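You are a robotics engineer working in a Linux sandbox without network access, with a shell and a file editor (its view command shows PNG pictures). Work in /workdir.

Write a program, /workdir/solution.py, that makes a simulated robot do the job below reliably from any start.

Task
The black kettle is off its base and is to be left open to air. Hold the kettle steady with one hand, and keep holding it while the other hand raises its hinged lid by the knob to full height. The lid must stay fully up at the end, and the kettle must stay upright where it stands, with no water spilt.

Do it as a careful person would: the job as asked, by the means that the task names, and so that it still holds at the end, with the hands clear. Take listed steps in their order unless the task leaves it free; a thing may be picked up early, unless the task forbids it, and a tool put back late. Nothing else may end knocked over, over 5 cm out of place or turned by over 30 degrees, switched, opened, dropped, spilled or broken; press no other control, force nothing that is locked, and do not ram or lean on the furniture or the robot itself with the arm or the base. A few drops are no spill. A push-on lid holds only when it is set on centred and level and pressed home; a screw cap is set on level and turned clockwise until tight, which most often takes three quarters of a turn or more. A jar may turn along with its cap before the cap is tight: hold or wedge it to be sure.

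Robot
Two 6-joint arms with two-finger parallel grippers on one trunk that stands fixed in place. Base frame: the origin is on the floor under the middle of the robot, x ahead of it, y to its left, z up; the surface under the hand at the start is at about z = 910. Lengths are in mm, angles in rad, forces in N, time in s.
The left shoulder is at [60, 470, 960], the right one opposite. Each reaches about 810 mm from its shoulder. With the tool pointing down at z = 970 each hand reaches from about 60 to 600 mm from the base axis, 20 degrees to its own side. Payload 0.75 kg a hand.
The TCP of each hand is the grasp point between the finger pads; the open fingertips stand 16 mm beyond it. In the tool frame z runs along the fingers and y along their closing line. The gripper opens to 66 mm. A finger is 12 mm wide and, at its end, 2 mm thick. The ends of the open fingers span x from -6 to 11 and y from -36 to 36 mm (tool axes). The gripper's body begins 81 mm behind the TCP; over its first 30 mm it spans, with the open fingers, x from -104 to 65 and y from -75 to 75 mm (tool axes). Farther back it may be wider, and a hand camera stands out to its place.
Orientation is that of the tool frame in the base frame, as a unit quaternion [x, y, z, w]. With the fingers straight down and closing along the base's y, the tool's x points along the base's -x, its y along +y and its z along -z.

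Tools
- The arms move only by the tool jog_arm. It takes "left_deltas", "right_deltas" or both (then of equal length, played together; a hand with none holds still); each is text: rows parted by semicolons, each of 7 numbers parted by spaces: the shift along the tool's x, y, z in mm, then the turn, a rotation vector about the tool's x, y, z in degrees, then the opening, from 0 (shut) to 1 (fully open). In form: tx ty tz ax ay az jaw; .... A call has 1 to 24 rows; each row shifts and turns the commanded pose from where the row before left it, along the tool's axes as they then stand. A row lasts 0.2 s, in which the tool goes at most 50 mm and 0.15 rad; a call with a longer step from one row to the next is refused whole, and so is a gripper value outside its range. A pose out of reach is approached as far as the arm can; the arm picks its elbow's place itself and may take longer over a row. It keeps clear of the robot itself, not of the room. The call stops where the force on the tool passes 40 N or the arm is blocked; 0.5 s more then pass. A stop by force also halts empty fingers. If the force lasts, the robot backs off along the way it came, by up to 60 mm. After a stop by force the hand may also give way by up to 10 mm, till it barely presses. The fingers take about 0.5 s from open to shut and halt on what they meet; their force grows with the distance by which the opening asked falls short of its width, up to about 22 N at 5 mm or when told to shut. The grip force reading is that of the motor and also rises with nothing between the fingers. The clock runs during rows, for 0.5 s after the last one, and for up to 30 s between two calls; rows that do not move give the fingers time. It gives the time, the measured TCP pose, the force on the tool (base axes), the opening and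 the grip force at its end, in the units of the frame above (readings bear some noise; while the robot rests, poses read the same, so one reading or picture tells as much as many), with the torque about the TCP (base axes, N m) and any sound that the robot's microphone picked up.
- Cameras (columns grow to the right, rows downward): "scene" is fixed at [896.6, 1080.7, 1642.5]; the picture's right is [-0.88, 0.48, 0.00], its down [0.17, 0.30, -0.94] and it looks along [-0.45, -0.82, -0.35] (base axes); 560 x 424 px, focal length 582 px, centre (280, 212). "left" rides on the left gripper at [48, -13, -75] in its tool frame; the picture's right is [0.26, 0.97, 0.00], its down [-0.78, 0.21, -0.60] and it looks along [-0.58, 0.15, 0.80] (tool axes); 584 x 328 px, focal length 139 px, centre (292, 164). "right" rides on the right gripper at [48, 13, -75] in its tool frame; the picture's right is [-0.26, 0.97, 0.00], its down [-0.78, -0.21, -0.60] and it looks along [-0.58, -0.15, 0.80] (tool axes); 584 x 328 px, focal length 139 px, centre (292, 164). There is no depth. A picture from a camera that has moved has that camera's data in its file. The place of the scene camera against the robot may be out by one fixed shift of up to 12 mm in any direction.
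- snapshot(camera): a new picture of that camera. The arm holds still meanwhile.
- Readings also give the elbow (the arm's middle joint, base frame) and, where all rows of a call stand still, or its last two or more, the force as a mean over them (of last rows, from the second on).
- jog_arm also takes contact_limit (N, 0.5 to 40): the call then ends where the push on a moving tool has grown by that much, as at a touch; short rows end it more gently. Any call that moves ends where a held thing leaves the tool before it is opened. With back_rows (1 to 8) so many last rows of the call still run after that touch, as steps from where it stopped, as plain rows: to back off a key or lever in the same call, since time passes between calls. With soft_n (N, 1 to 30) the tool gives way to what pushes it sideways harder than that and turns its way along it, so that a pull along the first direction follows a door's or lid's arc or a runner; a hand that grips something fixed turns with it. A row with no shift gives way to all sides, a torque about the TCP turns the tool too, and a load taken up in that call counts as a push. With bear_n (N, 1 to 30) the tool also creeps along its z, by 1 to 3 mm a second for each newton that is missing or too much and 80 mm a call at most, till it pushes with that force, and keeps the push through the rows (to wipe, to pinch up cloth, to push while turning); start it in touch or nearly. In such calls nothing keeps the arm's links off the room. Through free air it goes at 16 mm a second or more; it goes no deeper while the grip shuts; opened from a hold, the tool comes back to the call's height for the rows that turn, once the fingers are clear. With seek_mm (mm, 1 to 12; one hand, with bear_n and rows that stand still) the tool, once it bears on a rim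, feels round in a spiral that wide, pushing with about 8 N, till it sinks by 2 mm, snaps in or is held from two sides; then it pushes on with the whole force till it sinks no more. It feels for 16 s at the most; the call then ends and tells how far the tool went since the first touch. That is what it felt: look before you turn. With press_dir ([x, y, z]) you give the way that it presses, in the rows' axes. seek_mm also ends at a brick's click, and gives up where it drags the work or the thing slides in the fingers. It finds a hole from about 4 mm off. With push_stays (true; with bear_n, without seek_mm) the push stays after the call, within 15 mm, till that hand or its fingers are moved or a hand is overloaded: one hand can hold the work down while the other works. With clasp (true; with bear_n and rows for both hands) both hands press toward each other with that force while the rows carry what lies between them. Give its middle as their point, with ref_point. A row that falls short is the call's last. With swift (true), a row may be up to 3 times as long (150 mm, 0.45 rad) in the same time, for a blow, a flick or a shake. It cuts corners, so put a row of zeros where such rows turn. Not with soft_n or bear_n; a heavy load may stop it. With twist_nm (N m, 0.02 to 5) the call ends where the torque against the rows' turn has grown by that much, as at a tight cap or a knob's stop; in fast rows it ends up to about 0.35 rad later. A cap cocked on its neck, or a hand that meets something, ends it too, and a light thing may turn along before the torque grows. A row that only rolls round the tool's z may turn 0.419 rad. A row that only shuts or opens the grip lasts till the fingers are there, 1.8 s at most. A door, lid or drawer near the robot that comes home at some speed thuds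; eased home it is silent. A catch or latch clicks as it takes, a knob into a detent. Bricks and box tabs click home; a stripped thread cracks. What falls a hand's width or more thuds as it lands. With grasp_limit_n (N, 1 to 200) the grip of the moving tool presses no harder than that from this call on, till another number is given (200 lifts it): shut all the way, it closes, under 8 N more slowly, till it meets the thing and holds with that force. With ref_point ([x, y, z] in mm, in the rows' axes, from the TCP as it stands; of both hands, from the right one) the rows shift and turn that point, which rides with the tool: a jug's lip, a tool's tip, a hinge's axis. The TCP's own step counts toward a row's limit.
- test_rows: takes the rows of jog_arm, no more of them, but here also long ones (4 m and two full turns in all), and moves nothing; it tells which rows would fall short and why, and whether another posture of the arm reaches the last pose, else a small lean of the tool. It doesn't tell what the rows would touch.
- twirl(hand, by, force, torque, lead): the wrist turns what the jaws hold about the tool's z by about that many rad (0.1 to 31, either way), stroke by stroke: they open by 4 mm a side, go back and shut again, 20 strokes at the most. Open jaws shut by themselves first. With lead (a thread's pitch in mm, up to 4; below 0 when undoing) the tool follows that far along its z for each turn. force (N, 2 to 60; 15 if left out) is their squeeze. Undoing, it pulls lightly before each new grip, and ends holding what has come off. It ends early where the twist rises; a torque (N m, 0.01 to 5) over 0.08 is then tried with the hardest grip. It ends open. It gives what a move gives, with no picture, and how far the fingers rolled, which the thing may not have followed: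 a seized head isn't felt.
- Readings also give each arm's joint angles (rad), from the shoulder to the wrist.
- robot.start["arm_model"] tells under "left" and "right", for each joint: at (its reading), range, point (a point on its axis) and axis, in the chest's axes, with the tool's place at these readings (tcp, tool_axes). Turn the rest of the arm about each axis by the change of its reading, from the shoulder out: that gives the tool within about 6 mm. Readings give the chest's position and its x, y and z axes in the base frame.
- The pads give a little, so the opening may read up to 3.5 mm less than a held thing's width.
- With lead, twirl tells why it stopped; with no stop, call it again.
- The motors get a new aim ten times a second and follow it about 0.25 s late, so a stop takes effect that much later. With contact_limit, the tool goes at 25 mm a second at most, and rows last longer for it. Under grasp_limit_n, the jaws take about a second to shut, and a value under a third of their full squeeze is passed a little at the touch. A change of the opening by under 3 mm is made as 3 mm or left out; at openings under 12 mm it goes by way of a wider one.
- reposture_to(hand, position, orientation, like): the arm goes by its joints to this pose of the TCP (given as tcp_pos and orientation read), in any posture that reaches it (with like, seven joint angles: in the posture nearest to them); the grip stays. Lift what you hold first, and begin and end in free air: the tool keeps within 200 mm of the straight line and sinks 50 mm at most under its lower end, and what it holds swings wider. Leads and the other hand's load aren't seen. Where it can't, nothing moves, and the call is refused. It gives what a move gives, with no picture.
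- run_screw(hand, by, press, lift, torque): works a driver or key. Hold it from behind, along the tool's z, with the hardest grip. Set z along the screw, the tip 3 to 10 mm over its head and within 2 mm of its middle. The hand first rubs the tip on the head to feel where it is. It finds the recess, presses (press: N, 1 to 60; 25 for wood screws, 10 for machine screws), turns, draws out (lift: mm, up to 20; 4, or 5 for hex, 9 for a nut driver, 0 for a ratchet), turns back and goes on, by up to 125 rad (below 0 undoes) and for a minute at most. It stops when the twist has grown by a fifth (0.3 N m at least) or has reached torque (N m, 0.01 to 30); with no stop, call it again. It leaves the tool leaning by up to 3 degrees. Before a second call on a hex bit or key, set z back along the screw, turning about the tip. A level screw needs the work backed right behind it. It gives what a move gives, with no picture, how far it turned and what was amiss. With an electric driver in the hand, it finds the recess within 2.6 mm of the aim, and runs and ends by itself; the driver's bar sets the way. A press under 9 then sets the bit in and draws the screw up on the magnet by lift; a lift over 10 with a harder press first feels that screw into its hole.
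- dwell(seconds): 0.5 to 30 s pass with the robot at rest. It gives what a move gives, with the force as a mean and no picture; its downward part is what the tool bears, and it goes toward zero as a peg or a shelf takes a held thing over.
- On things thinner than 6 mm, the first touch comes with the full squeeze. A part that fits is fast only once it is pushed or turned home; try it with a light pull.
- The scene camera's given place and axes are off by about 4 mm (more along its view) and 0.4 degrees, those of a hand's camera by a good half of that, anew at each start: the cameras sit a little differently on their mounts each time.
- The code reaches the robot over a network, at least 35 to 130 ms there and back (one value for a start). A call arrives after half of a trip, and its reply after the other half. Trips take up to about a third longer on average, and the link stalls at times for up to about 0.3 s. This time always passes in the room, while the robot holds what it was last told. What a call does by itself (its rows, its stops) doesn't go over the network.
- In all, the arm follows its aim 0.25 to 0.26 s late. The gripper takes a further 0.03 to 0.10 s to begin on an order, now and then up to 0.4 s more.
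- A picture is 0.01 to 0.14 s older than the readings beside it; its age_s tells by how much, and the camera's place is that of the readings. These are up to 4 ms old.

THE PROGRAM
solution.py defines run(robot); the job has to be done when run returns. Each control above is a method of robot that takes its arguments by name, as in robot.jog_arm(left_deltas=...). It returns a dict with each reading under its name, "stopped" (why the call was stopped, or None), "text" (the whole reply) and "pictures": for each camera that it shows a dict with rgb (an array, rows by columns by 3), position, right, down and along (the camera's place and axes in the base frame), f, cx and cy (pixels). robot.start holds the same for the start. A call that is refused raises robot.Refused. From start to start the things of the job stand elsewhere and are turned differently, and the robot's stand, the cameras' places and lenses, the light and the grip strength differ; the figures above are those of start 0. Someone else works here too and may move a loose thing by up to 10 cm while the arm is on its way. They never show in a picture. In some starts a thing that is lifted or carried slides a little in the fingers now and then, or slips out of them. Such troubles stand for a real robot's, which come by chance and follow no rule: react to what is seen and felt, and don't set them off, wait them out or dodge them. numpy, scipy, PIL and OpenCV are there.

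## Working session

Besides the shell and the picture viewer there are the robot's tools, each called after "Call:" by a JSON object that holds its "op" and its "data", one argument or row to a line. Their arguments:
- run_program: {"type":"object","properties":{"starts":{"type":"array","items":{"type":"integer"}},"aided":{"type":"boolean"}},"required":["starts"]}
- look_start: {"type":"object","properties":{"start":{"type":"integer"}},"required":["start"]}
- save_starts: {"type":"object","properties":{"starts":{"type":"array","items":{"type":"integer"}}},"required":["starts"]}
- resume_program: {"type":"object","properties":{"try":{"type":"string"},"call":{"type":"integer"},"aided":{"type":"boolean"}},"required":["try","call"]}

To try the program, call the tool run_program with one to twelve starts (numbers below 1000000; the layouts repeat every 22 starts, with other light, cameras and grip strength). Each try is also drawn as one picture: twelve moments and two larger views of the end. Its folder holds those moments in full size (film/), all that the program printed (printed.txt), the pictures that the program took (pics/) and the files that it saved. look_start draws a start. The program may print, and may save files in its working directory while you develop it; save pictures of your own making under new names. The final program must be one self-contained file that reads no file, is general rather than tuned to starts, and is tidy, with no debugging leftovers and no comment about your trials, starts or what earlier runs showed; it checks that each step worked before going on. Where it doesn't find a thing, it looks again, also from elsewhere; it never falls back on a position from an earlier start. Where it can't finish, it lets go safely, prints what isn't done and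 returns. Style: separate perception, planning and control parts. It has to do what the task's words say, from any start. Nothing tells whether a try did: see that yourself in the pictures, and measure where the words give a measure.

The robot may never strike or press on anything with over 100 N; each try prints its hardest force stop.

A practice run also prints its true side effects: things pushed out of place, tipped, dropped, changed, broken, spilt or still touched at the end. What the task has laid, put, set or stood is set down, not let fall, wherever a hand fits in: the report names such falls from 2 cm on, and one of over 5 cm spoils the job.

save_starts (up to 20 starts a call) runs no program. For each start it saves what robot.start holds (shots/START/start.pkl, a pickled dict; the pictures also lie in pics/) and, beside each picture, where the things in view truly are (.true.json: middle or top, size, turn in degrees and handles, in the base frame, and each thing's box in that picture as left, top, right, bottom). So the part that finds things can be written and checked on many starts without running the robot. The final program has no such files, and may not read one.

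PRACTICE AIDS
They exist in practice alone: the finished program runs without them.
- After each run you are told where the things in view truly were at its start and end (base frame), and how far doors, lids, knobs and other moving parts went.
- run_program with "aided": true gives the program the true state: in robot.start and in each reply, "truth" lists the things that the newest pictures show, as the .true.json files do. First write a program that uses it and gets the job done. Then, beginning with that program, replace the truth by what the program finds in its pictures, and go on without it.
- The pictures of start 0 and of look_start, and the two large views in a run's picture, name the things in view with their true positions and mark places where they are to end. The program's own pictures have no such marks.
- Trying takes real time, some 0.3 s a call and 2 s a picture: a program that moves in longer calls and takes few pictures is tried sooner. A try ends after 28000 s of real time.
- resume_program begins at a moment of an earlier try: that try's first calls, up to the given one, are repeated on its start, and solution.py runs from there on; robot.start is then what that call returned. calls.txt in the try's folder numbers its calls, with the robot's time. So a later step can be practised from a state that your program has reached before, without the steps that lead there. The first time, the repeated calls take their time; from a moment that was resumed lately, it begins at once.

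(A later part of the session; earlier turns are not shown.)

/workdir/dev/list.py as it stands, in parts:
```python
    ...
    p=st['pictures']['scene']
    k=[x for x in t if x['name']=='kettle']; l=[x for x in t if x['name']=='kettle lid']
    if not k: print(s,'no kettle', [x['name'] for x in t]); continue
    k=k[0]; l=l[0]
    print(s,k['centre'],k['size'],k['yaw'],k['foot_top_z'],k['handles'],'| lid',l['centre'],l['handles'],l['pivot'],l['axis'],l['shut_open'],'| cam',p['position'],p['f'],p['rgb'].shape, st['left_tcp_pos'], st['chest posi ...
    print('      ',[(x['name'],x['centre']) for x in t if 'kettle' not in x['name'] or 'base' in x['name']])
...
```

View /workdir/dev/sheet0.png

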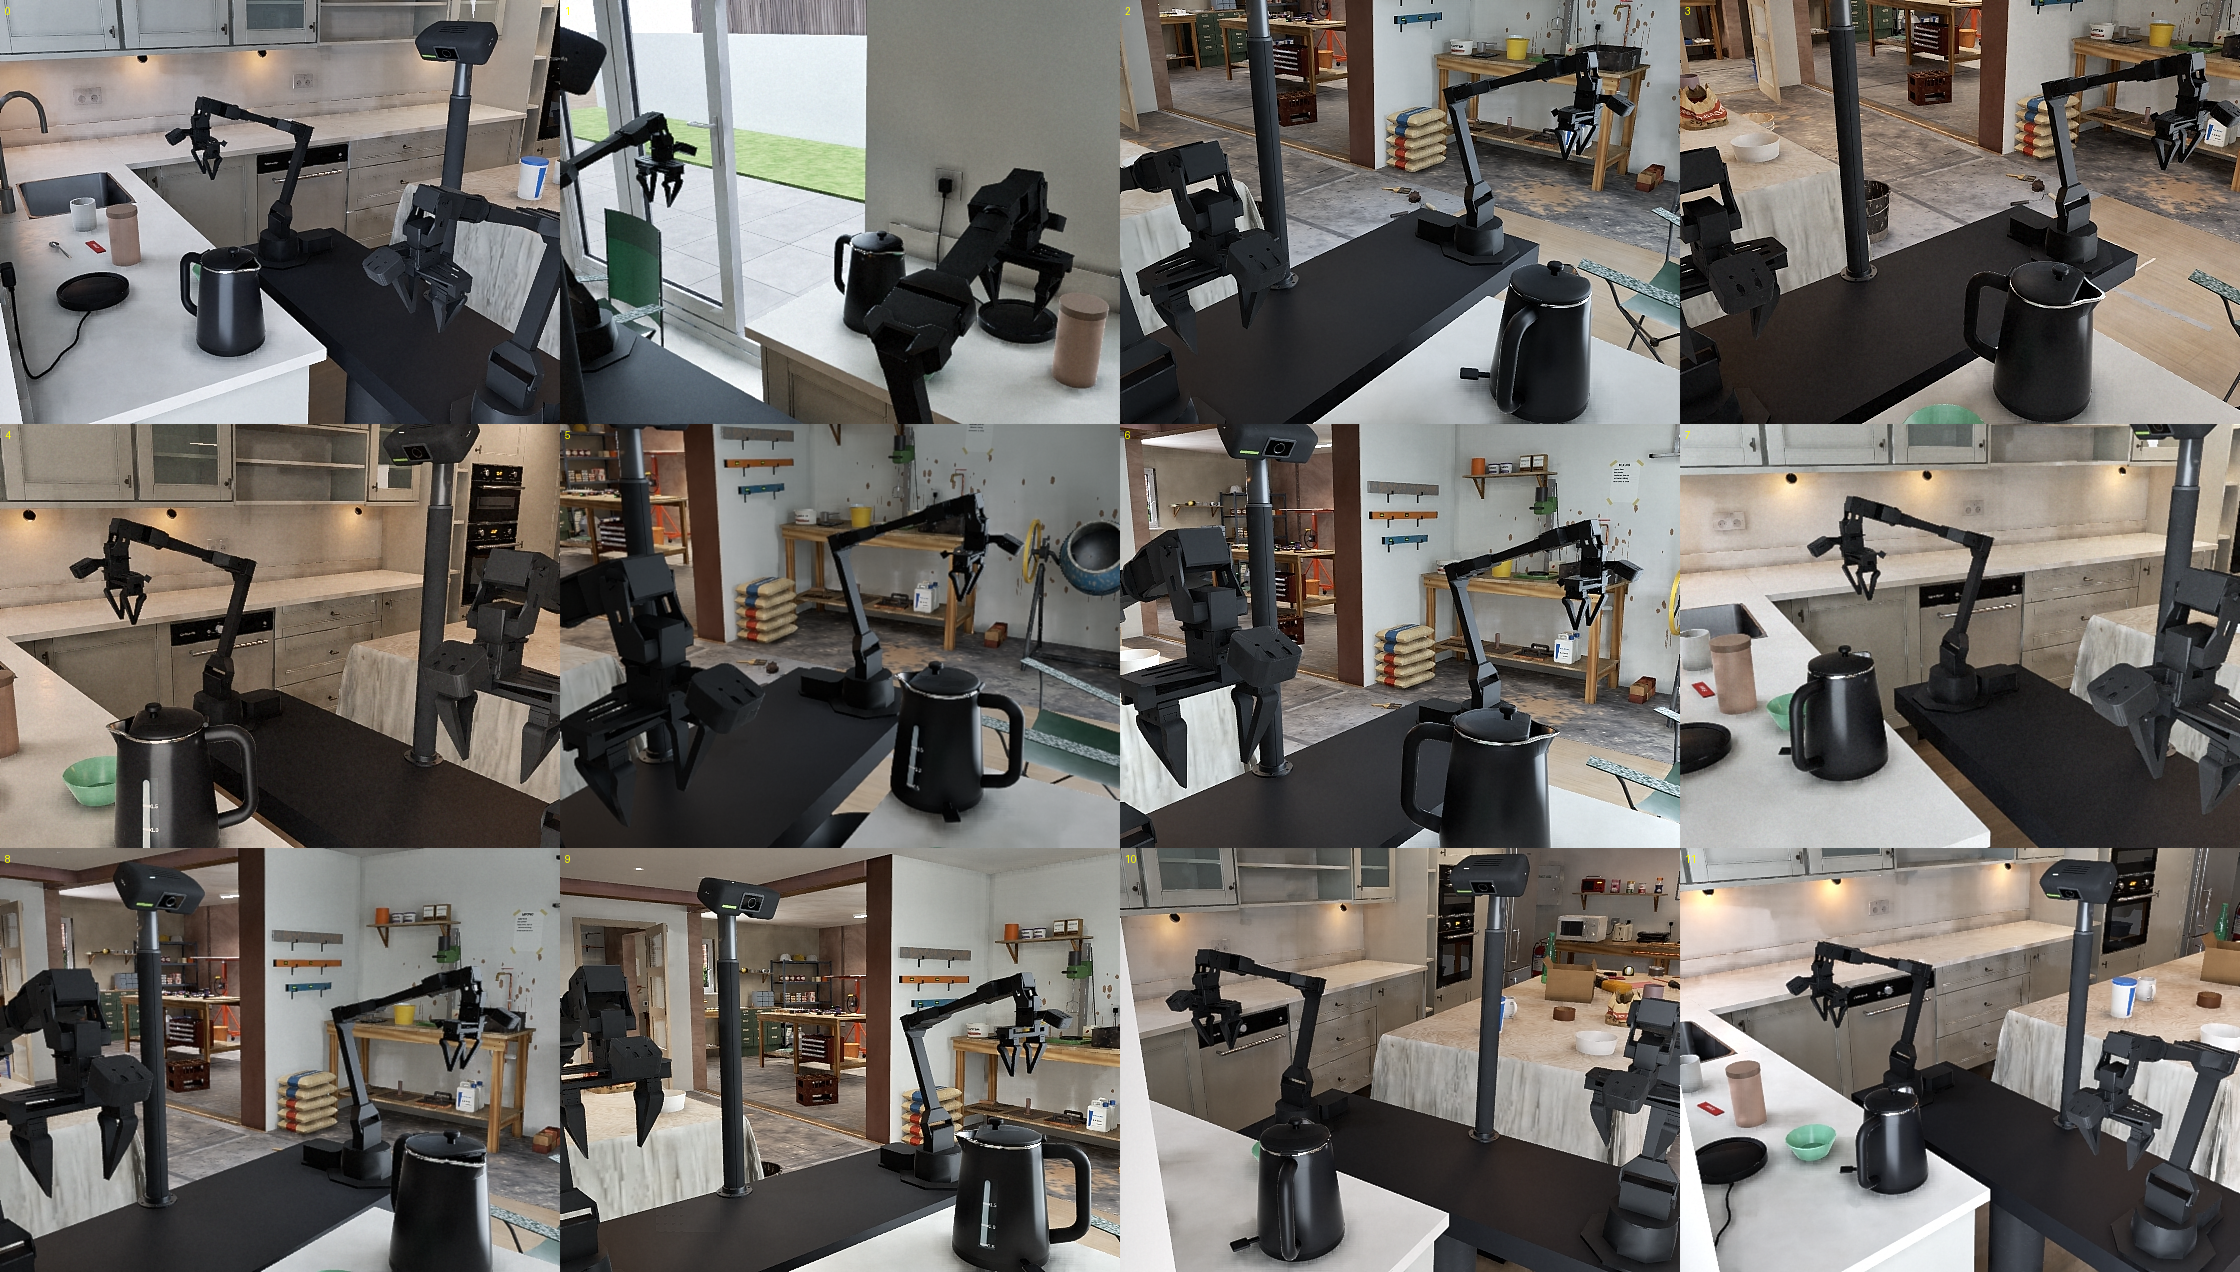

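View /workdir/dev/sheet1.png

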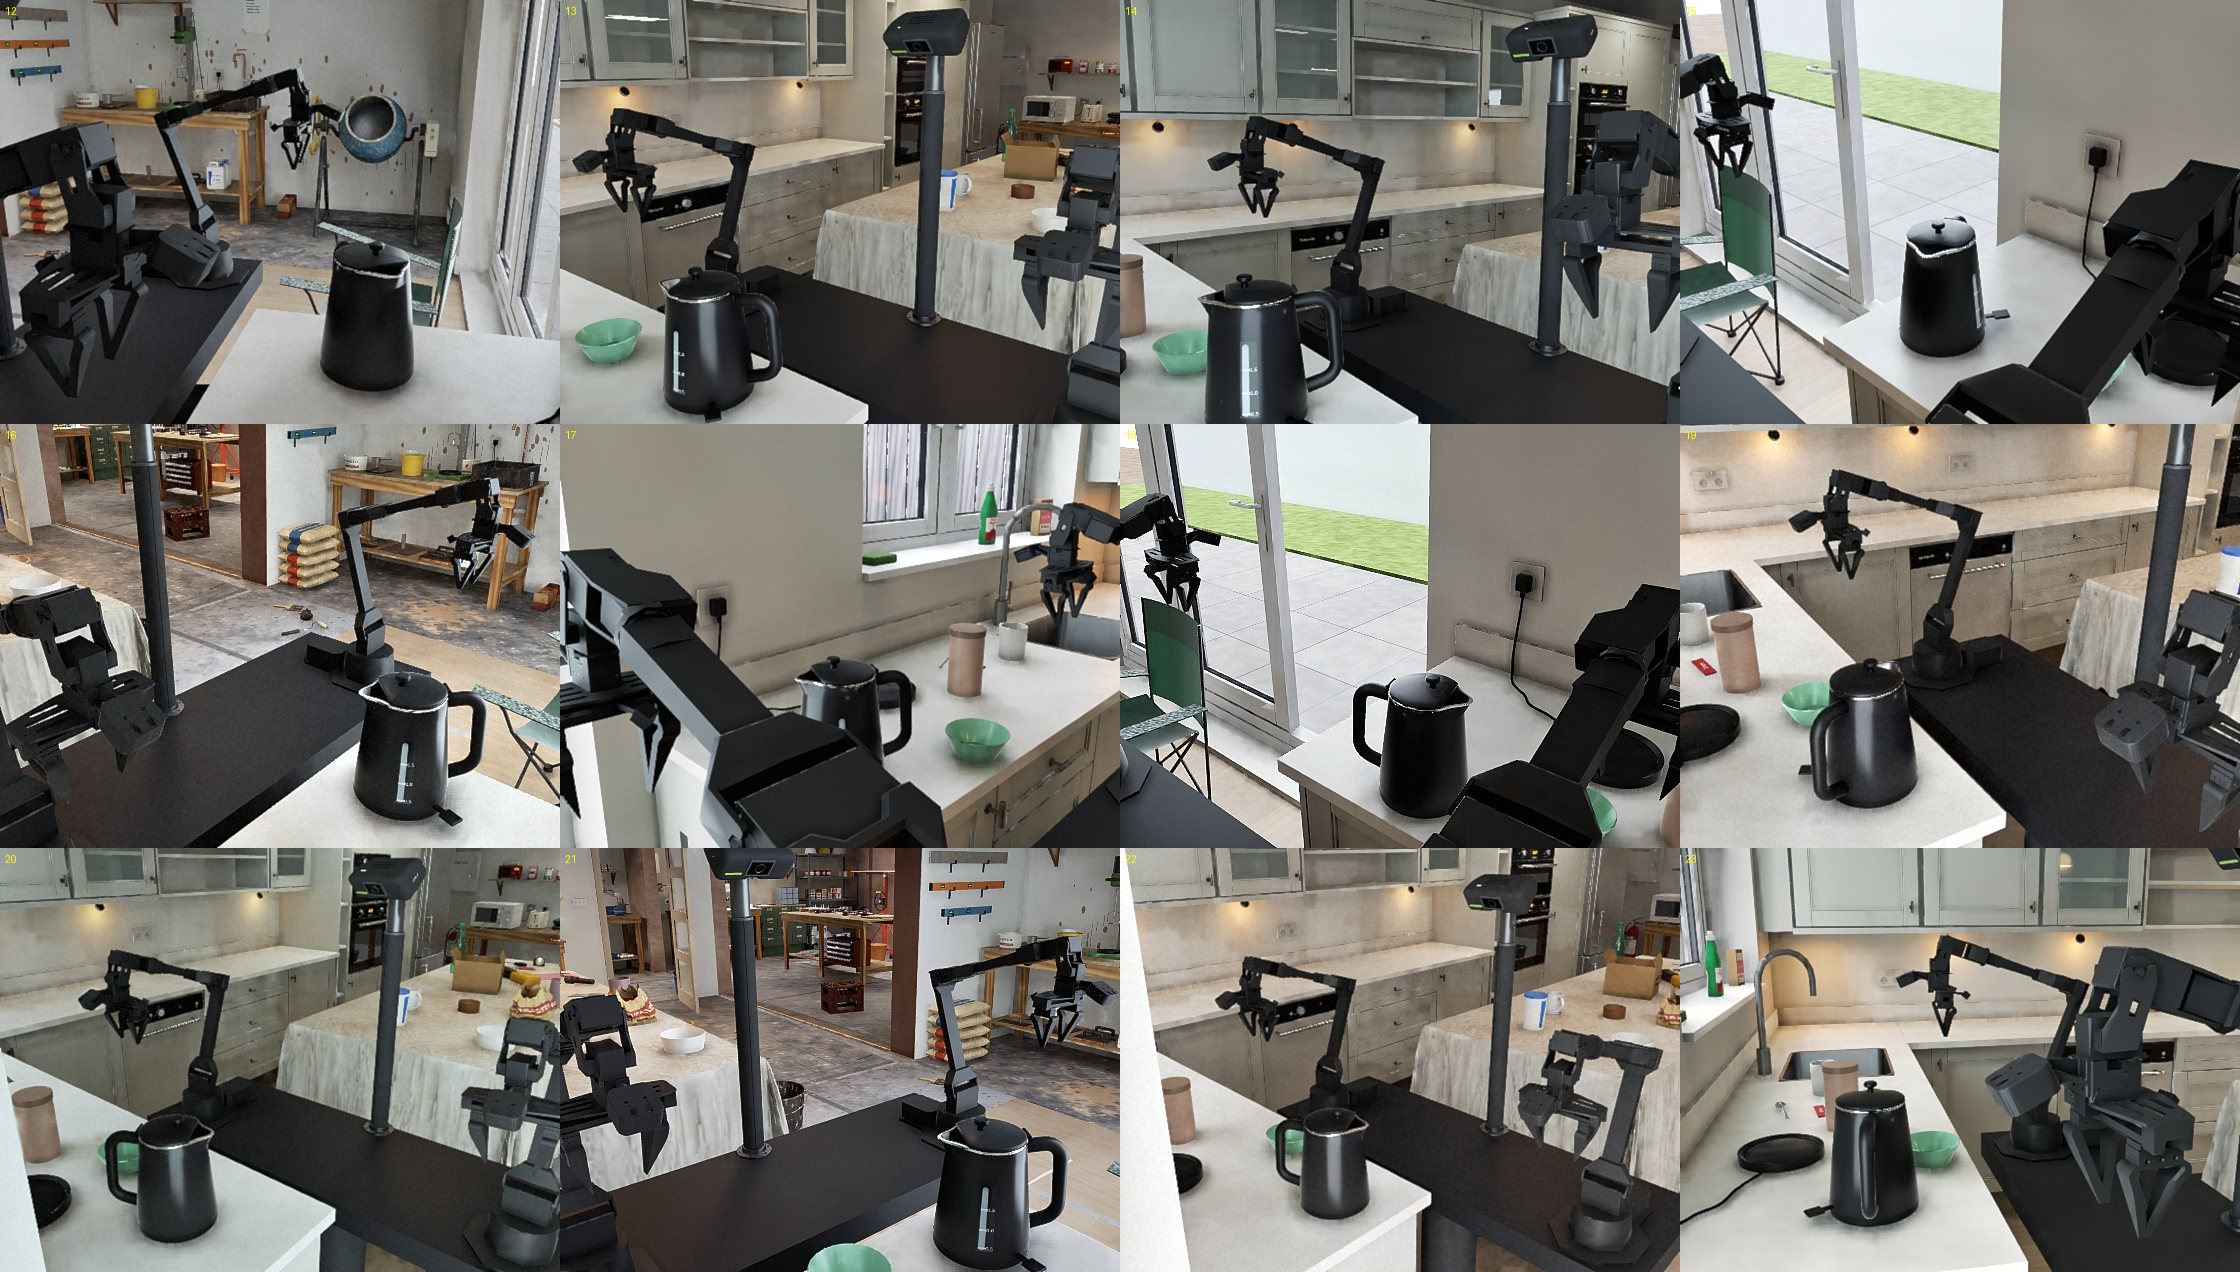

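```bash
cd /workdir; cat > dev/zoom.py <<'E'
import json, pickle, numpy as np, cv2, sys
from PIL import Image, ImageDraw
W=Image.new('RGB',(640*3,640*2))
for i,s in enumerate([9,21,3,2,16,23]):
    t=json.load(open(f'shots/{s}/pics/000_scene.true.json'))['things']
    st=pickle.load(open(f'shots/{s}/start.pkl','rb'))
    p=st['pictures']['scene']
    k=[x for x in t if x['name']=='kettle'][0]
    b=k['box']; cx=(b[0]+b[2])//2; cy=(b[1]+b[3])//2-5
    g=(255*(p['rgb']/255.)**0.6).astype(np.uint8)
    im=Image.fromarray(g).crop((cx-90,cy-90,cx+90,cy+90)).resize((640,640),Image.LANCZOS)
    W.paste(im,((i%3)*640,(i//3)*640))
W.save('dev/zoom.png')
E
python3 dev/zoom.py
```

```text
(no output)
```

View /workdir/dev/zoom.png

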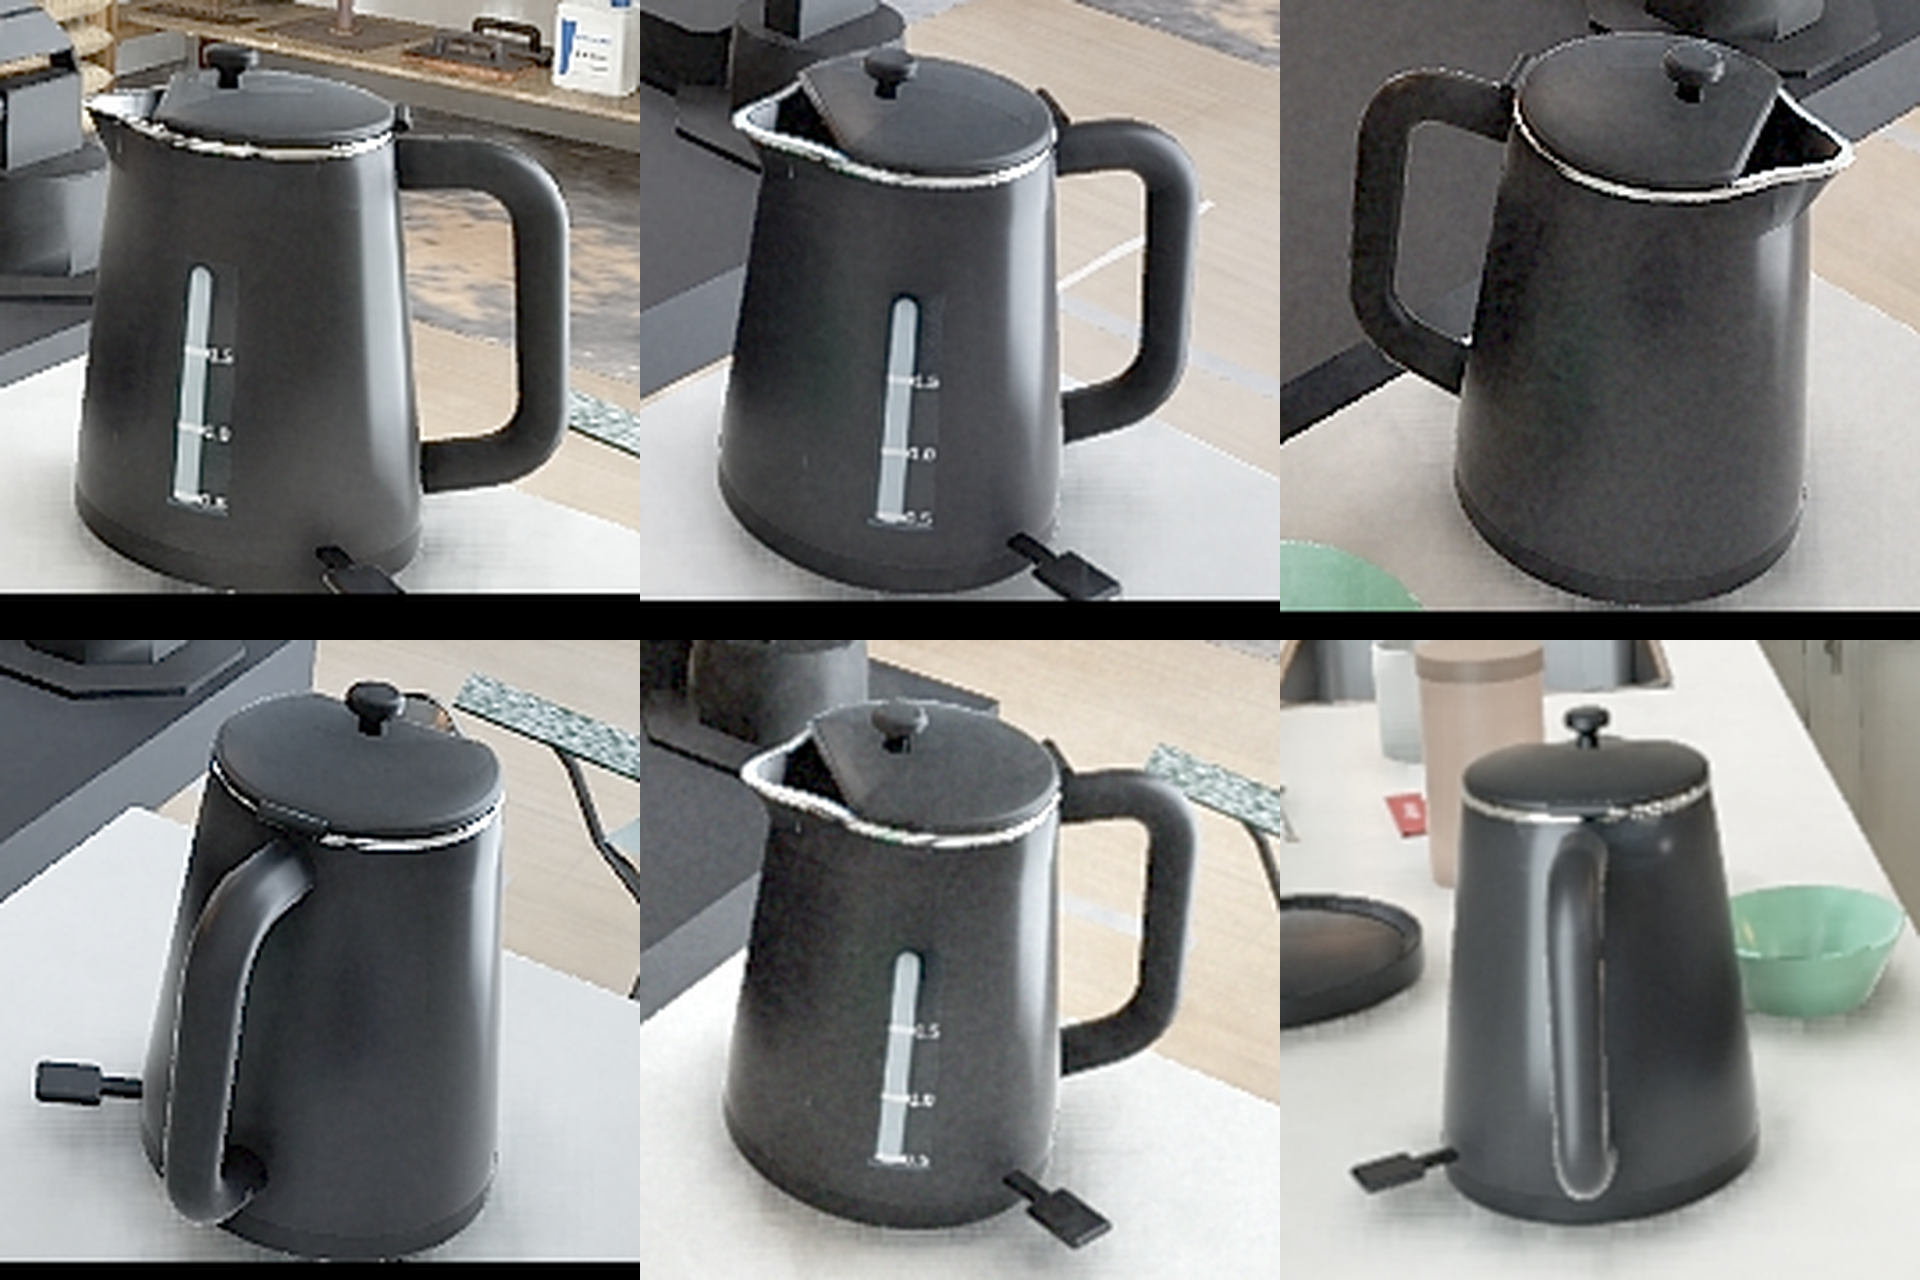

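```bash
cd /workdir; cat > dev/kin.py <<'E'
import numpy as np
from scipy.spatial.transform import Rotation as Rot
def rx(a):
    a=np.asarray(a,float); c,s=np.cos(a),np.sin(a); o,z=np.ones_like(a),np.zeros_like(a)
    return np.stack([o,z,z,z,c,-s,z,s,c],-1).reshape(a.shape+(3,3))
def ry(a):
    a=np.asarray(a,float); c,s=np.cos(a),np.sin(a); o,z=np.ones_like(a),np.zeros_like(a)
    return np.stack([c,z,s,z,o,z,-s,z,c],-1).reshape(a.shape+(3,3))
def rz(a):
    a=np.asarray(a,float); c,s=np.cos(a),np.sin(a); o,z=np.ones_like(a),np.zeros_like(a)
    return np.stack([c,-s,z,s,c,z,z,z,o],-1).reshape(a.shape+(3,3))
TOOL0=ry(np.pi/2)
class Arm:
    def __init__(s,start,side):
        m=start['arm_model'][side]; s.side=side
        P=np.array(m['point'])+start['chest position']; at=np.array(m['at'])
        s.S=P[1]; s.L1=np.linalg.norm(P[3]-P[1]); s.L2=np.linalg.norm(P[5]-P[3])
        s.L3=np.linalg.norm(np.array(m['tcp'])+start['chest position']-P[5])
        s.bend=np.arctan2(P[3,0]-P[1,0],P[3,2]-P[1,2])-at[1]
        g=np.sign(m['axis'][0][2]); s.sign=np.array([g,1,1,g,1,g])
        r=np.array(m['range'])[[0,1,3,4,5,6]]; s.lo,s.hi=r[:,0],r[:,1]
    def q_of(s,r): return np.array(r[s.side+'_joint angles'])[[0,1,3,4,5,6]]*s.sign
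    def like(s,q): return np.insert(q*s.sign,2,0).tolist()
    def fk(s,q):
        q=np.asarray(q,float)
        W=rz(q[...,0]); E=s.S+s.L1*(W@ry(q[...,1]+s.bend))[...,2]
        F=W@ry(q[...,1]+q[...,2]-np.pi/2); C=E+s.L2*F[...,0]
        R=F@rx(q[...,3])@ry(q[...,4])@rx(q[...,5])@TOOL0
        return C+s.L3*R[...,2],R,E,C
    def ik(s,p,R,flip=False):
        d=p-s.L3*R[...,2]-s.S
        D=np.linalg.norm(d,axis=-1); q0=np.arctan2(d[...,1],d[...,0])
        k=np.arccos(np.clip((D*D-s.L1**2-s.L2**2)/(2*s.L1*s.L2),-1,1))
        up=np.arctan2(np.hypot(d[...,0],d[...,1]),d[...,2])-np.arctan2(s.L2*np.sin(k),s.L1+s.L2*np.cos(k))
        q1=up-s.bend; q2=k+s.bend
        M=np.swapaxes(rz(q0)@ry(q1+q2-np.pi/2),-1,-2)@R@TOOL0.T
        g=-1 if flip else 1
        q4=g*np.arccos(np.clip(M[...,0,0],-1,1))
        q3=np.arctan2(g*M[...,1,0],-g*M[...,2,0]); q5=np.arctan2(g*M[...,0,1],g*M[...,0,2])
        return np.stack([q0,q1,q2,q3,q4,q5],-1), s.L1+s.L2-D
def aim(az,pitch,roll):
    "tool z along azimuth az, pitched down; roll 0: tool x below"
    return rz(az)@ry(pitch)@rx(roll)@TOOL0
def kettle_truth(things):
    l=[x for x in things if x['name']=='kettle lid'][0]; k=[x for x in things if x['name']=='kettle'][0]
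    d=np.array(k['handles'][0][:2])-l['handles'][0][:2] if abs(l['now'])<2 else np.array([l['axis'][1],-l['axis'][0]])
    yaw=np.arctan2(d[1],d[0]); u=np.array([np.cos(yaw),np.sin(yaw)])
    c=(np.array(k['centre'][:2])-28*u+np.array(l['pivot'][:2])-58*u)/2
    return np.array([c[0],c[1],k['foot_top_z'][0]]),yaw
E
cat > dev/t1.py <<'E'
import sys; sys.path.insert(0,'/workdir/dev')
from kin import *
import pickle,json
st=pickle.load(open('shots/0/start.pkl','rb'))
A={s:Arm(st,s) for s in('left','right')}
for s,a in A.items():
    q=a.q_of(st); p,R,E,C=a.fk(q); print(a.L1,a.L2,a.L3,a.bend,p,Rot.from_matrix(R).as_quat(),a.ik(p,R),q)
    q=np.array([.3,.2,1,.5,-.7,1.2]); p,R,_,_=a.fk(q); print(a.ik(p,R,True))
rel=[]
for s in range(22):
    t=json.load(open(f'shots/{s}/pics/000_scene.true.json'))['things']
    c,yaw=kettle_truth(t); K=rz(yaw)
    l=[x for x in t if x['name']=='kettle lid'][0]; k=[x for x in t if x['name']=='kettle'][0]
    rel.append([K.T@(np.array(v)-c) for v in (k['centre'],k['handles'][0],l['centre'],l['handles'][0],l['pivot'])])
    out=f'{s:2d} {c[:2].round()} {np.degrees(yaw):5.0f}'
    for sd,a in A.items():
        b=K.T@(a.S-c)
        out+=f' | {sd} bearing {np.degrees(np.arctan2(b[1],b[0])):5.0f} '+' '.join(f'{n} {np.linalg.norm(b-np.array(v)):4.0f}' for n,v in dict(bar=(122,0,113),spout=(-78,0,190),knob=(-16,0,222),knobup=(70,0,276)).items())
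    print(out)
print(np.mean(rel,0).round(1))
E
python3 dev/t1.py
```

```text
305.83794728581347 300.03764763775894 199.7050074484864 0.19578527665651063 [ 299.91678966  470.3022013  1158.3722449 ] [ 8.20726109e-04  9.99992356e-01 -9.56426727e-04 -3.70128339e-03] (array([ 0.002, -0.337,  1.585, -0.002,  1.901,  0.003]), np.float64(140.36349059909088)) [ 0.002 -0.337  1.585 -0.002  1.901  0.003]
(array([ 0.3,  0.2,  1. ,  0.5, -0.7,  1.2]), np.float64(48.32104395661656))
305.8379309372859 300.0060166063341 199.7027290749929 0.19595527665651064 [ 300.14650332 -469.42217214 1158.93805897] [-1.82166970e-03  9.99994238e-01  9.50903772e-04 -2.70224524e-03] (array([ 0.   , -0.337,  1.583,  0.002,  1.901, -0.003]), np.float64(139.93556882883564)) [ 0.    -0.337  1.583  0.002  1.901 -0.003]
(array([ 0.3,  0.2,  1. ,  0.5, -0.7,  1.2]), np.float64(48.2983193189724))
 0 [451.  18.]   -58 | left bearing  -171 bar  721 spout  540 knob  607 knobup  704 | right bearing   -70 bar  599 spout  671 knob  654 knobup  646
 1 [495. -63.]    84 | left bearing    45 bar  611 spout  758 knob  720 knobup  679 | right bearing   139 bar  695 spout  557 knob  608 knobup  688
 2 [503. -47.]   -87 | left bearing  -142 bar  784 spout  637 knob  690 knobup  771 | right bearing   -49 bar  544 spout  680 knob  646 knobup  612
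 3 [400. -37.]  -154 | left bearing   -82 bar  609 spout  642 knob  637 knobup  645 | right bearing    26 bar  449 spout  637 knob  590 knobup  538
 4 [475.  59.]   147 | left bearing   -12 bar  470 spout  676 knob  624 knobup  564 | right bearing    85 bar  675 spout  698 knob  695 knobup  706
 5 [400.  47.]     1 | left bearing   128 bar  628 spout  518 knob  560 knobup  630 | right bearing  -124 bar  698 spout  595 knob  634 knobup  698
 6 [ 400. -100.]  -157 | left bearing   -82 bar  662 spout  693 knob  688 knobup  696 | right bearing    24 bar  399 spout  591 knob  545 knobup  494
 7 [ 460. -155.]    33 | left bearing    89 bar  753 spout  760 knob  762 knobup  778 | right bearing  -175 bar  633 spout  453 knob  522 knobup  621
 8 [480.  29.]   153 | left bearing   -19 bar  499 spout  697 knob  647 knobup  588 | right bearing    77 bar  640 spout  688 knob  678 knobup  679
 9 [511.  85.]    30 | left bearing   110 bar  648 spout  588 knob  612 knobup  660 | right bearing  -159 bar  832 spout  658 knob  721 knobup  812
10 [494. -28.]    37 | left bearing    94 bar  683 spout  674 knob  681 knobup  706 | right bearing  -171 bar  743 spout  560 knob  627 knobup  725
11 [412. -28.]    23 | left bearing   103 bar  651 spout  614 knob  630 knobup  668 | right bearing  -151 bar  678 spout  518 knob  578 knobup  667
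12 [518.  -7.]   122 | left bearing    12 bar  546 spout  751 knob  699 knobup  635 | right bearing   103 bar  693 spout  653 knob  670 knobup  708
13 [411. -87.]   113 | left bearing     9 bar  542 spout  749 knob  696 knobup  631 | right bearing   114 bar  584 spout  512 knob  541 knobup  596
14 [522.   3.]   160 | left bearing   -25 bar  553 spout  742 knob  693 knobup  636 | right bearing    66 bar  624 spout  712 knob  690 knobup  675
15 [441.  10.]    26 | left bearing   103 bar  640 spout  601 knob  619 knobup  658 | right bearing  -155 bar  727 spout  561 knob  622 knobup  713
16 [419.  21.]    45 | left bearing    83 bar  577 spout  605 knob  602 knobup  614 | right bearing  -171 bar  732 spout  550 knob  617 knobup  715
17 [472.  -4.]  -117 | left bearing  -112 bar  686 spout  620 knob  646 knobup  695 | right bearing   -14 bar  508 spout  711 knob  660 knobup  598
18 [ 383. -112.]   106 | left bearing    13 bar  551 spout  755 knob  703 knobup  639 | right bearing   122 bar  561 spout  467 knob  504 knobup  570
19 [434. -27.]    30 | left bearing    97 bar  652 spout  633 knob  643 knobup  673 | right bearing  -160 bar  698 spout  526 knob  590 knobup  684
20 [504. -73.]   -56 | left bearing  -175 bar  825 spout  639 knob  706 knobup  803 | right bearing   -82 bar  594 spout  627 knob  622 knobup  631
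21 [455.  57.]    54 | left bearing    80 bar  566 spout  607 knob  600 knobup  607 | right bearing   179 bar  783 spout  597 knob  665 knobup  762
[[ 2.800e+01 -0.000e+00  9.800e+01]
 [ 1.216e+02 -0.000e+00  1.130e+02]
 [ 1.000e-01  4.000e-01  1.990e+02]
 [-1.620e+01 -0.000e+00  2.220e+02]
 [ 5.800e+01  0.000e+00  1.990e+02]]
```

```bash
cd /workdir; cat > dev/exp1.py <<'E'
import sys,os; sys.path.insert(0,'/workdir/dev')
from kin import *
import pickle
np.set_printoptions(precision=2,suppress=True,linewidth=200)
def pose(r,s): return np.array(r[s+'_tcp_pos']),Rot.from_quat(r[s+'_orientation']).as_matrix()
def run(robot):
    print(os.getcwd(), dir(robot))
    st=robot.start
    A={s:Arm(st,s) for s in('left','right')}
    c,yaw=kettle_truth(st['truth'] if isinstance(st['truth'],list) else st['truth']['things'])
    log=[]
    def show(r,s,p=None,R=None):
        pp,RR=pose(r,s)
        print(r['time'],s,pp,'err',None if p is None else (pp-p, np.degrees(Rot.from_matrix(RR@R.T).as_rotvec())),r[s+'_wrist_force'],r['stopped'],list(r.get('pictures',{})))
        log.append(r)
    top=c+[0,0,200]
    for s in ('left','right'):
        a=A[s]; d=c-a.S; az=np.arctan2(d[1],d[0])
        for dist,pitch,roll,daz in ((230,50,0,0),(140,50,0,0),(140,45,0,25),(140,45,150,25),(70,40,150,25),(230,50,0,0)):
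            R=aim(az+np.radians(daz)*(1 if s=='right' else -1),np.radians(pitch),np.radians(roll)); p=top-dist*R[:,2]
            q,m=a.ik(p,R); print('q',q,m)
            try: r=robot.reposture_to(hand=s,position=p.tolist(),orientation=Rot.from_matrix(R).as_quat().tolist(),like=a.like(q))
            except robot.Refused as e: print('refused',e); continue
            show(r,s,p,R)
            r=robot.snapshot(camera=s); log.append(r)
            if dist==70:
                log.append(robot.snapshot(camera='scene'))
        for i in range(3):
            r=robot.jog_arm(**{s+'_deltas':'0 0 0 0 0 0 1'}); show(r,s,p,R)
        print(r['text'])
        for i in range(2):
            r=robot.jog_arm(**{s+'_deltas':'0 0 -20 0 0 0 1'}); p=p-20*R[:,2]; show(r,s,p,R)
    log.append(robot.snapshot(camera='scene'))
    print(log[-1]['text'])
    pickle.dump(log,open('log.pkl','wb'))
E
cp dev/exp1.py solution.py
```

```text
(no output)
```

Call:
{"op": "run_program", "data": {
  "starts": [10],
  "aided": true
}}

```text
start 10: the program ran to its end; ended at 32 s after 35 calls; force stops 0; side effects: none; picture: runs/004_start10/film.png
truly, at the start (base frame, mm): kettle middle [516.0, -11.0, 1008.0], turned 37.0 degrees; kettle lid middle [493.0, -28.0, 1109.0], turned to -0.0 degrees (shut 0.0, open 82.0); sugar canister lid middle [550.0, -510.0, 1065.0], turned -90.0 degrees; sugar canister middle [550.0, -510.0, 990.0], turned -90.0 degrees; green dish middle [332.0, -250.0, 933.0], turned -90.0 degrees; plastic packer middle [610.0, -650.0, 912.0], turned -80.0 degrees
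truly, at the end (base frame, mm): kettle middle [516.0, -11.0, 1008.0], turned 37.0 degrees; kettle lid middle [493.0, -28.0, 1109.0], turned to -0.0 degrees (shut 0.0, open 82.0); kettle switch middle [593.0, -75.0, 932.0], turned to -0.0 degrees (shut 0.0, open 14.0); green dish middle [332.0, -250.0, 933.0], turned -90.0 degrees; kettle base cord middle [821.0, -80.0, 959.0]
truly, parts that move: kettle lid turns from 0 (shut) to 82 (open) degrees: -0 at the start, -0 to -0 on the way, -0 at the end; kettle switch turns from 0 (shut) to 14 (open) degrees: -0 at the start, -0 to -0 on the way, -0 at the end
96, -0.32, -7.79]), array([-1.09,  1.06, -0.21])) [-13.1, -14.2, -21.7] None []
q [ 0.8   0.25  0.85 -0.    1.34  0.  ] 32.11388471989392
20.0 right [ 431.3  -92.6 1215.5] err (array([ 0.77, -0.63, -1.75]), array([-0.51,  0.52, -0.11])) [4.1, 3.2, 9.8] None []
q [ 0.55  0.27  0.9   0.48  1.34 -0.64] 36.66314810800009
21.3 right [ 461.4 -120.2 1206.1] err (array([ 0.8 ,  0.86, -2.89]), array([-0.72, -0.05, -0.39])) [3.4, 3.4, 8.3] None []
q [0.55 0.27 0.9  0.48 1.34 1.98] 36.66314810800009
24.1 right [ 462.  -120.3 1203.2] err (array([ 1.4 ,  0.76, -5.79]), array([-0.64,  0.34,  0.16])) [-7.9, -4.1, -3.7] None []
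q [0.6  0.3  1.09 0.55 1.06 1.88] 59.09011140144855
25.2 right [ 477.2  -79.9 1152.1] err (array([ 1.51, -1.63, -2.9 ]), array([-0.66,  0.34, -0.09])) [4.5, 2.4, 8.5] None []
q [ 0.8   0.19  0.66  0.    1.59 -0.  ] 16.377511367730563
27.5 right [ 399.1 -125.2 1263.8] err (array([  9.06,   8.08, -22.39]), array([-1.98,  2.26, -0.21])) [-1.6, -2.8, -12.6] None []
28.3 right [ 398.9 -125.3 1264.3] err (array([  8.86,   7.98, -21.89]), array([-1.98,  2.14, -0.12])) [-1.2, -1.8, -11.6] None []
29.1 right [ 398.6 -125.4 1264.9] err (array([  8.56,   7.88, -21.29]), array([-1.9 ,  2.06, -0.24])) [0.4, -1.0, -10.2] None []
29.8 right [ 398.4 -125.5 1265.3] err (array([  8.36,   7.78, -20.89]), array([-1.92,  2.01, -0.1 ])) [1.2, -0.5, -8.9] None []
time: 29.8
left_tcp_pos: [477.2, 48.1, 1154.7]
left_orientation: [0.85, -0.337, 0.241, 0.326]
left_wrist_force: [11.6, -9.2, 3.5]
left_mean force: [11.61, -9.0, 3.75]
left_moment: [-0.05, -0.14, 0.15]
left_gripper_width: 66.0
left_finger_force: 0.0
left_joint angles: [0.635, 0.443, 0.0, 0.845, 0.52, 1.192, 2.995]
left_elbow: [207.1, 362.1, 1205.0]
right_tcp_pos: [398.4, -125.5, 1265.3]
right_orientation: [-0.366, 0.874, 0.124, 0.294]
right_wrist_force: [1.2, -0.5, -8.9]
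right_mean force: [0.06, -1.02, -8.92]
right_moment: [0.28, -0.13, 0.02]
right_gripper_width: 66.0
right_finger_force: 0.1
right_joint angles: [0.794, 0.232, 0.0, 0.668, 0.002, 1.592, 0.0]
right_elbow: [149.0, -378.9, 1238.1]
right joints allow a turn about the tool's z of: [2.967, -2.967]
chest position: [0.0, -0.0, 959.9]
chest axes: [[1.0, 0.0, 0.0], [0.0, 1.0, 0.0], [0.0, 0.0, 1.0]]
30.6 right [ 389.  -135.3 1283.5] err (array([  7.96,   7.16, -18.01]), array([-1.58,  1.76, -0.03])) [-4.7, -5.5, -15.6] None []
31.6 right [ 374.4 -150.1 1310.7] err (array([ 2.36,  1.54, -6.13]), array([-0.67,  0.8 ,  0.03])) [-9.5, -10.1, -19.1] None []
taken
```

```bash
cd /workdir/runs/004_start10; ls . pics film; head -40 printed.txt; head -8 calls.txt
```

```text
.:
calls.txt
film
film.png
log.pkl
pics
printed.txt
solution.py

film:
00_0s.png
01_9s.png
02_9s.png
03_13s.png
04_19s.png
05_24s.png
06_24s.png
07_25s.png
08_31s.png
09_32s.png
10_32s.png
11_32s.png

pics:
000_left.json
000_left.png
000_right.json
000_right.png
000_scene.json
000_scene.png
003_left.json
003_left.png
005_left.json
005_left.png
008_left.json
008_left.png
010_left.json
010_left.png
011_scene.json
011_scene.png
020_right.json
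020_right.png
022_right.json
022_right.png
024_right.json
024_right.png
027_right.json
027_right.png
029_right.json
029_right.png
030_scene.json
030_scene.png
032_right.json
032_right.png
039_scene.json
039_scene.png
/workdir/runs/004_start10 ['Refused', '__class__', '__delattr__', '__dict__', '__dir__', '__doc__', '__eq__', '__firstlineno__', '__format__', '__ge__', '__getattr__', '__getattribute__', '__getstate__', '__gt__', '__hash__', '__init__', '__init_subclass__', '__le__', '__lt__', '__module__', '__ne__', '__new__', '__reduce__', '__reduce_ex__', '__repr__', '__setattr__', '__sizeof__', '__static_attributes__', '__str__', '__subclasshook__', '__weakref__', '_answer', '_n', 'start']
q [-0.85  0.48  0.2   0.    1.77 -0.  ] -8.155153421701016
refused it found no way there; nothing moved
q [-0.85  0.53  0.4  -0.    1.52  0.  ] 3.001323357154888
2.1 left [ 436.1   40.6 1208.5] err (array([ 1.68,  0.44, -8.75]), array([1.31, 0.82, 0.24])) [-12.3, 14.3, -11.9] None []
q [-0.63  0.51  0.51 -0.45  1.47  0.55] 7.283117069345053
3.5 left [ 468.9   65.1 1198.4] err (array([  2.76,  -2.33, -10.59]), array([ 1.19,  0.93, -0.  ])) [8.2, -5.6, 9.5] None []
q [-0.63  0.51  0.51 -0.45  1.47 -3.11] 7.283117069345053
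8.6 left [ 466.7   64.6 1202. ] err (array([ 0.56, -2.83, -6.99]), array([ 0.44,  0.56, -0.5 ])) [-15.1, 10.3, -12.7] None []
q [-0.67  0.49  0.79 -0.51  1.15 -3.01] 26.40311398138533
13.1 left [ 479.7   22.4 1149. ] err (array([ 1.01, -1.43, -6.  ]), array([ 0.68,  0.01, -0.07])) [0.6, -2.1, 3.0] None []
q [-0.85  0.48  0.2   0.    1.77 -0.  ] -8.155153421701016
refused it found no way there; nothing moved
14.0 left [ 479.7   22.4 1148.7] err (array([  83.28,  -61.38, -137.49]), array([  51.83, -102.73, -122.81])) [1.1, -2.9, 4.7] None []
14.8 left [ 479.7   22.2 1148.2] err (array([  83.28,  -61.58, -137.99]), array([  51.79, -102.59, -122.97])) [0.8, -0.3, 3.4] None []
15.5 left [ 479.8   22.3 1147.9] err (array([  83.38,  -61.48, -138.29]), array([  51.79, -102.59, -122.97])) [0.8, -1.3, 4.2] None []
time: 15.5
left_tcp_pos: [479.8, 22.3, 1147.9]
left_orientation: [0.842, -0.341, 0.257, 0.328]
left_wrist_force: [0.8, -1.3, 4.2]
left_mean force: [0.4, -1.43, 3.75]
left_moment: [-0.02, -0.23, 0.08]
left_gripper_width: 66.0
left_finger_force: 0.1
left_joint angles: [0.674, 0.497, 0.0, 0.794, 0.503, 1.143, 3.005]
left_elbow: [212.8, 348.0, 1195.2]
right_tcp_pos: [300.6, -470.4, 1158.1]
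right_orientation: [0.002, 1.0, -0.002, -0.004]
right_wrist_force: [-0.8, -0.8, -0.2]
right_mean force: [-0.81, -0.65, -0.21]
right_moment: [0.07, 0.02, 0.03]
right_gripper_width: 66.0
right_finger_force: 0.0
right_joint angles: [0.002, -0.335, 0.0, 1.583, -0.003, 1.901, 0.003]
right_elbow: [18.1, -470.0, 1262.9]
left joints allow a turn about the tool's z of: [5.934, 0.0]
chest position: [0.0, -0.0, 959.9]
chest axes: [[1.0, 0.0, 0.0], [0.0, 1.0, 0.0], [0.0, 0.0, 1.0]]
16.3 left [ 481.9   31.2 1138.1] err (array([  93.92,  -62.27, -163.41]), array([  50.04, -100.33, -124.17])) [20.8, -17.9, 8.1] None []
17.1 left [ 478.3   45.8 1153. ] err (array([  98.77,  -57.37, -163.83]), array([  50.08, -100.63, -124.09])) [20.2, -16.4, 9.3] None []
1 2.1 s reposture_to
2 2.2 s snapshot
3 3.5 s reposture_to
4 3.5 s snapshot
5 8.6 s reposture_to
6 8.7 s snapshot
7 13.1 s reposture_to
8 13.1 s snapshot
```

View /workdir/runs/004_start10/film.png

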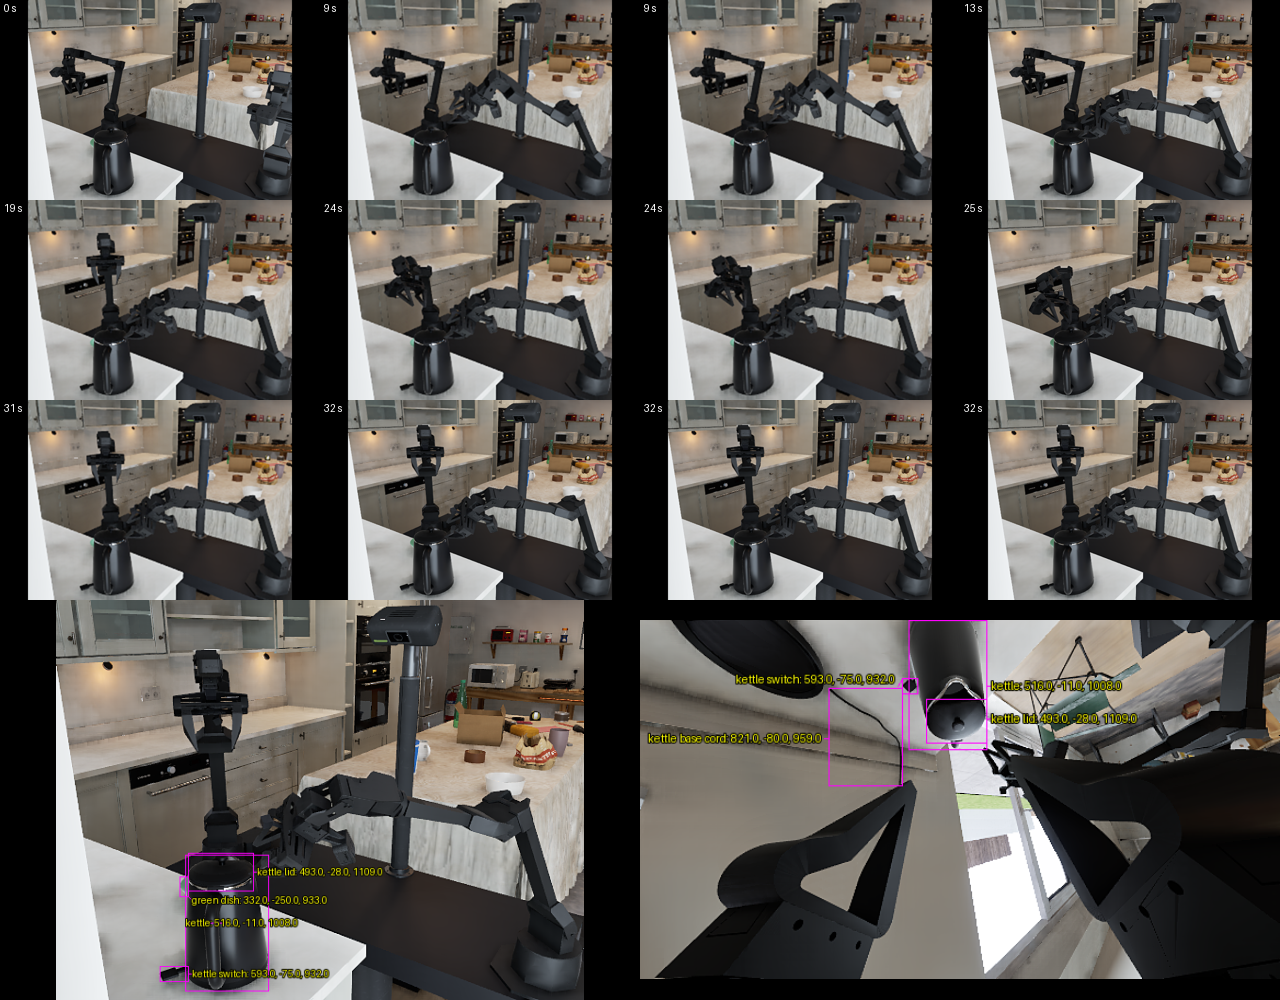

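```bash
cd /workdir; cat > dev/mont.py <<'E'
import sys
from PIL import Image, ImageDraw
import numpy as np
out=sys.argv[1]; cols=int(sys.argv[2]); sc=float(sys.argv[3]); fs=sys.argv[4:]
ims=[Image.open(f).convert('RGB') for f in fs]
w=int(max(i.width for i in ims)*sc); h=int(max(i.height for i in ims)*sc)
W=Image.new('RGB',(w*cols,h*((len(ims)+cols-1)//cols)))
for k,(f,i) in enumerate(zip(fs,ims)):
    i=Image.fromarray((255*(np.array(i)/255.)**0.7).astype(np.uint8)).resize((int(i.width*sc),int(i.height*sc)),Image.LANCZOS)
    ImageDraw.Draw(i).text((4,4),f[-28:],fill=(255,255,0))
    W.paste(i,((k%cols)*w,(k//cols)*h))
W.save(out)
E
cd runs/004_start10/pics; python3 /workdir/dev/mont.py /workdir/dev/m.png 3 1.1 003_left.png 005_left.png 008_left.png 010_left.png 020_right.png 022_right.png 024_right.png 027_right.png 029_right.png
```

```text
(no output)
```

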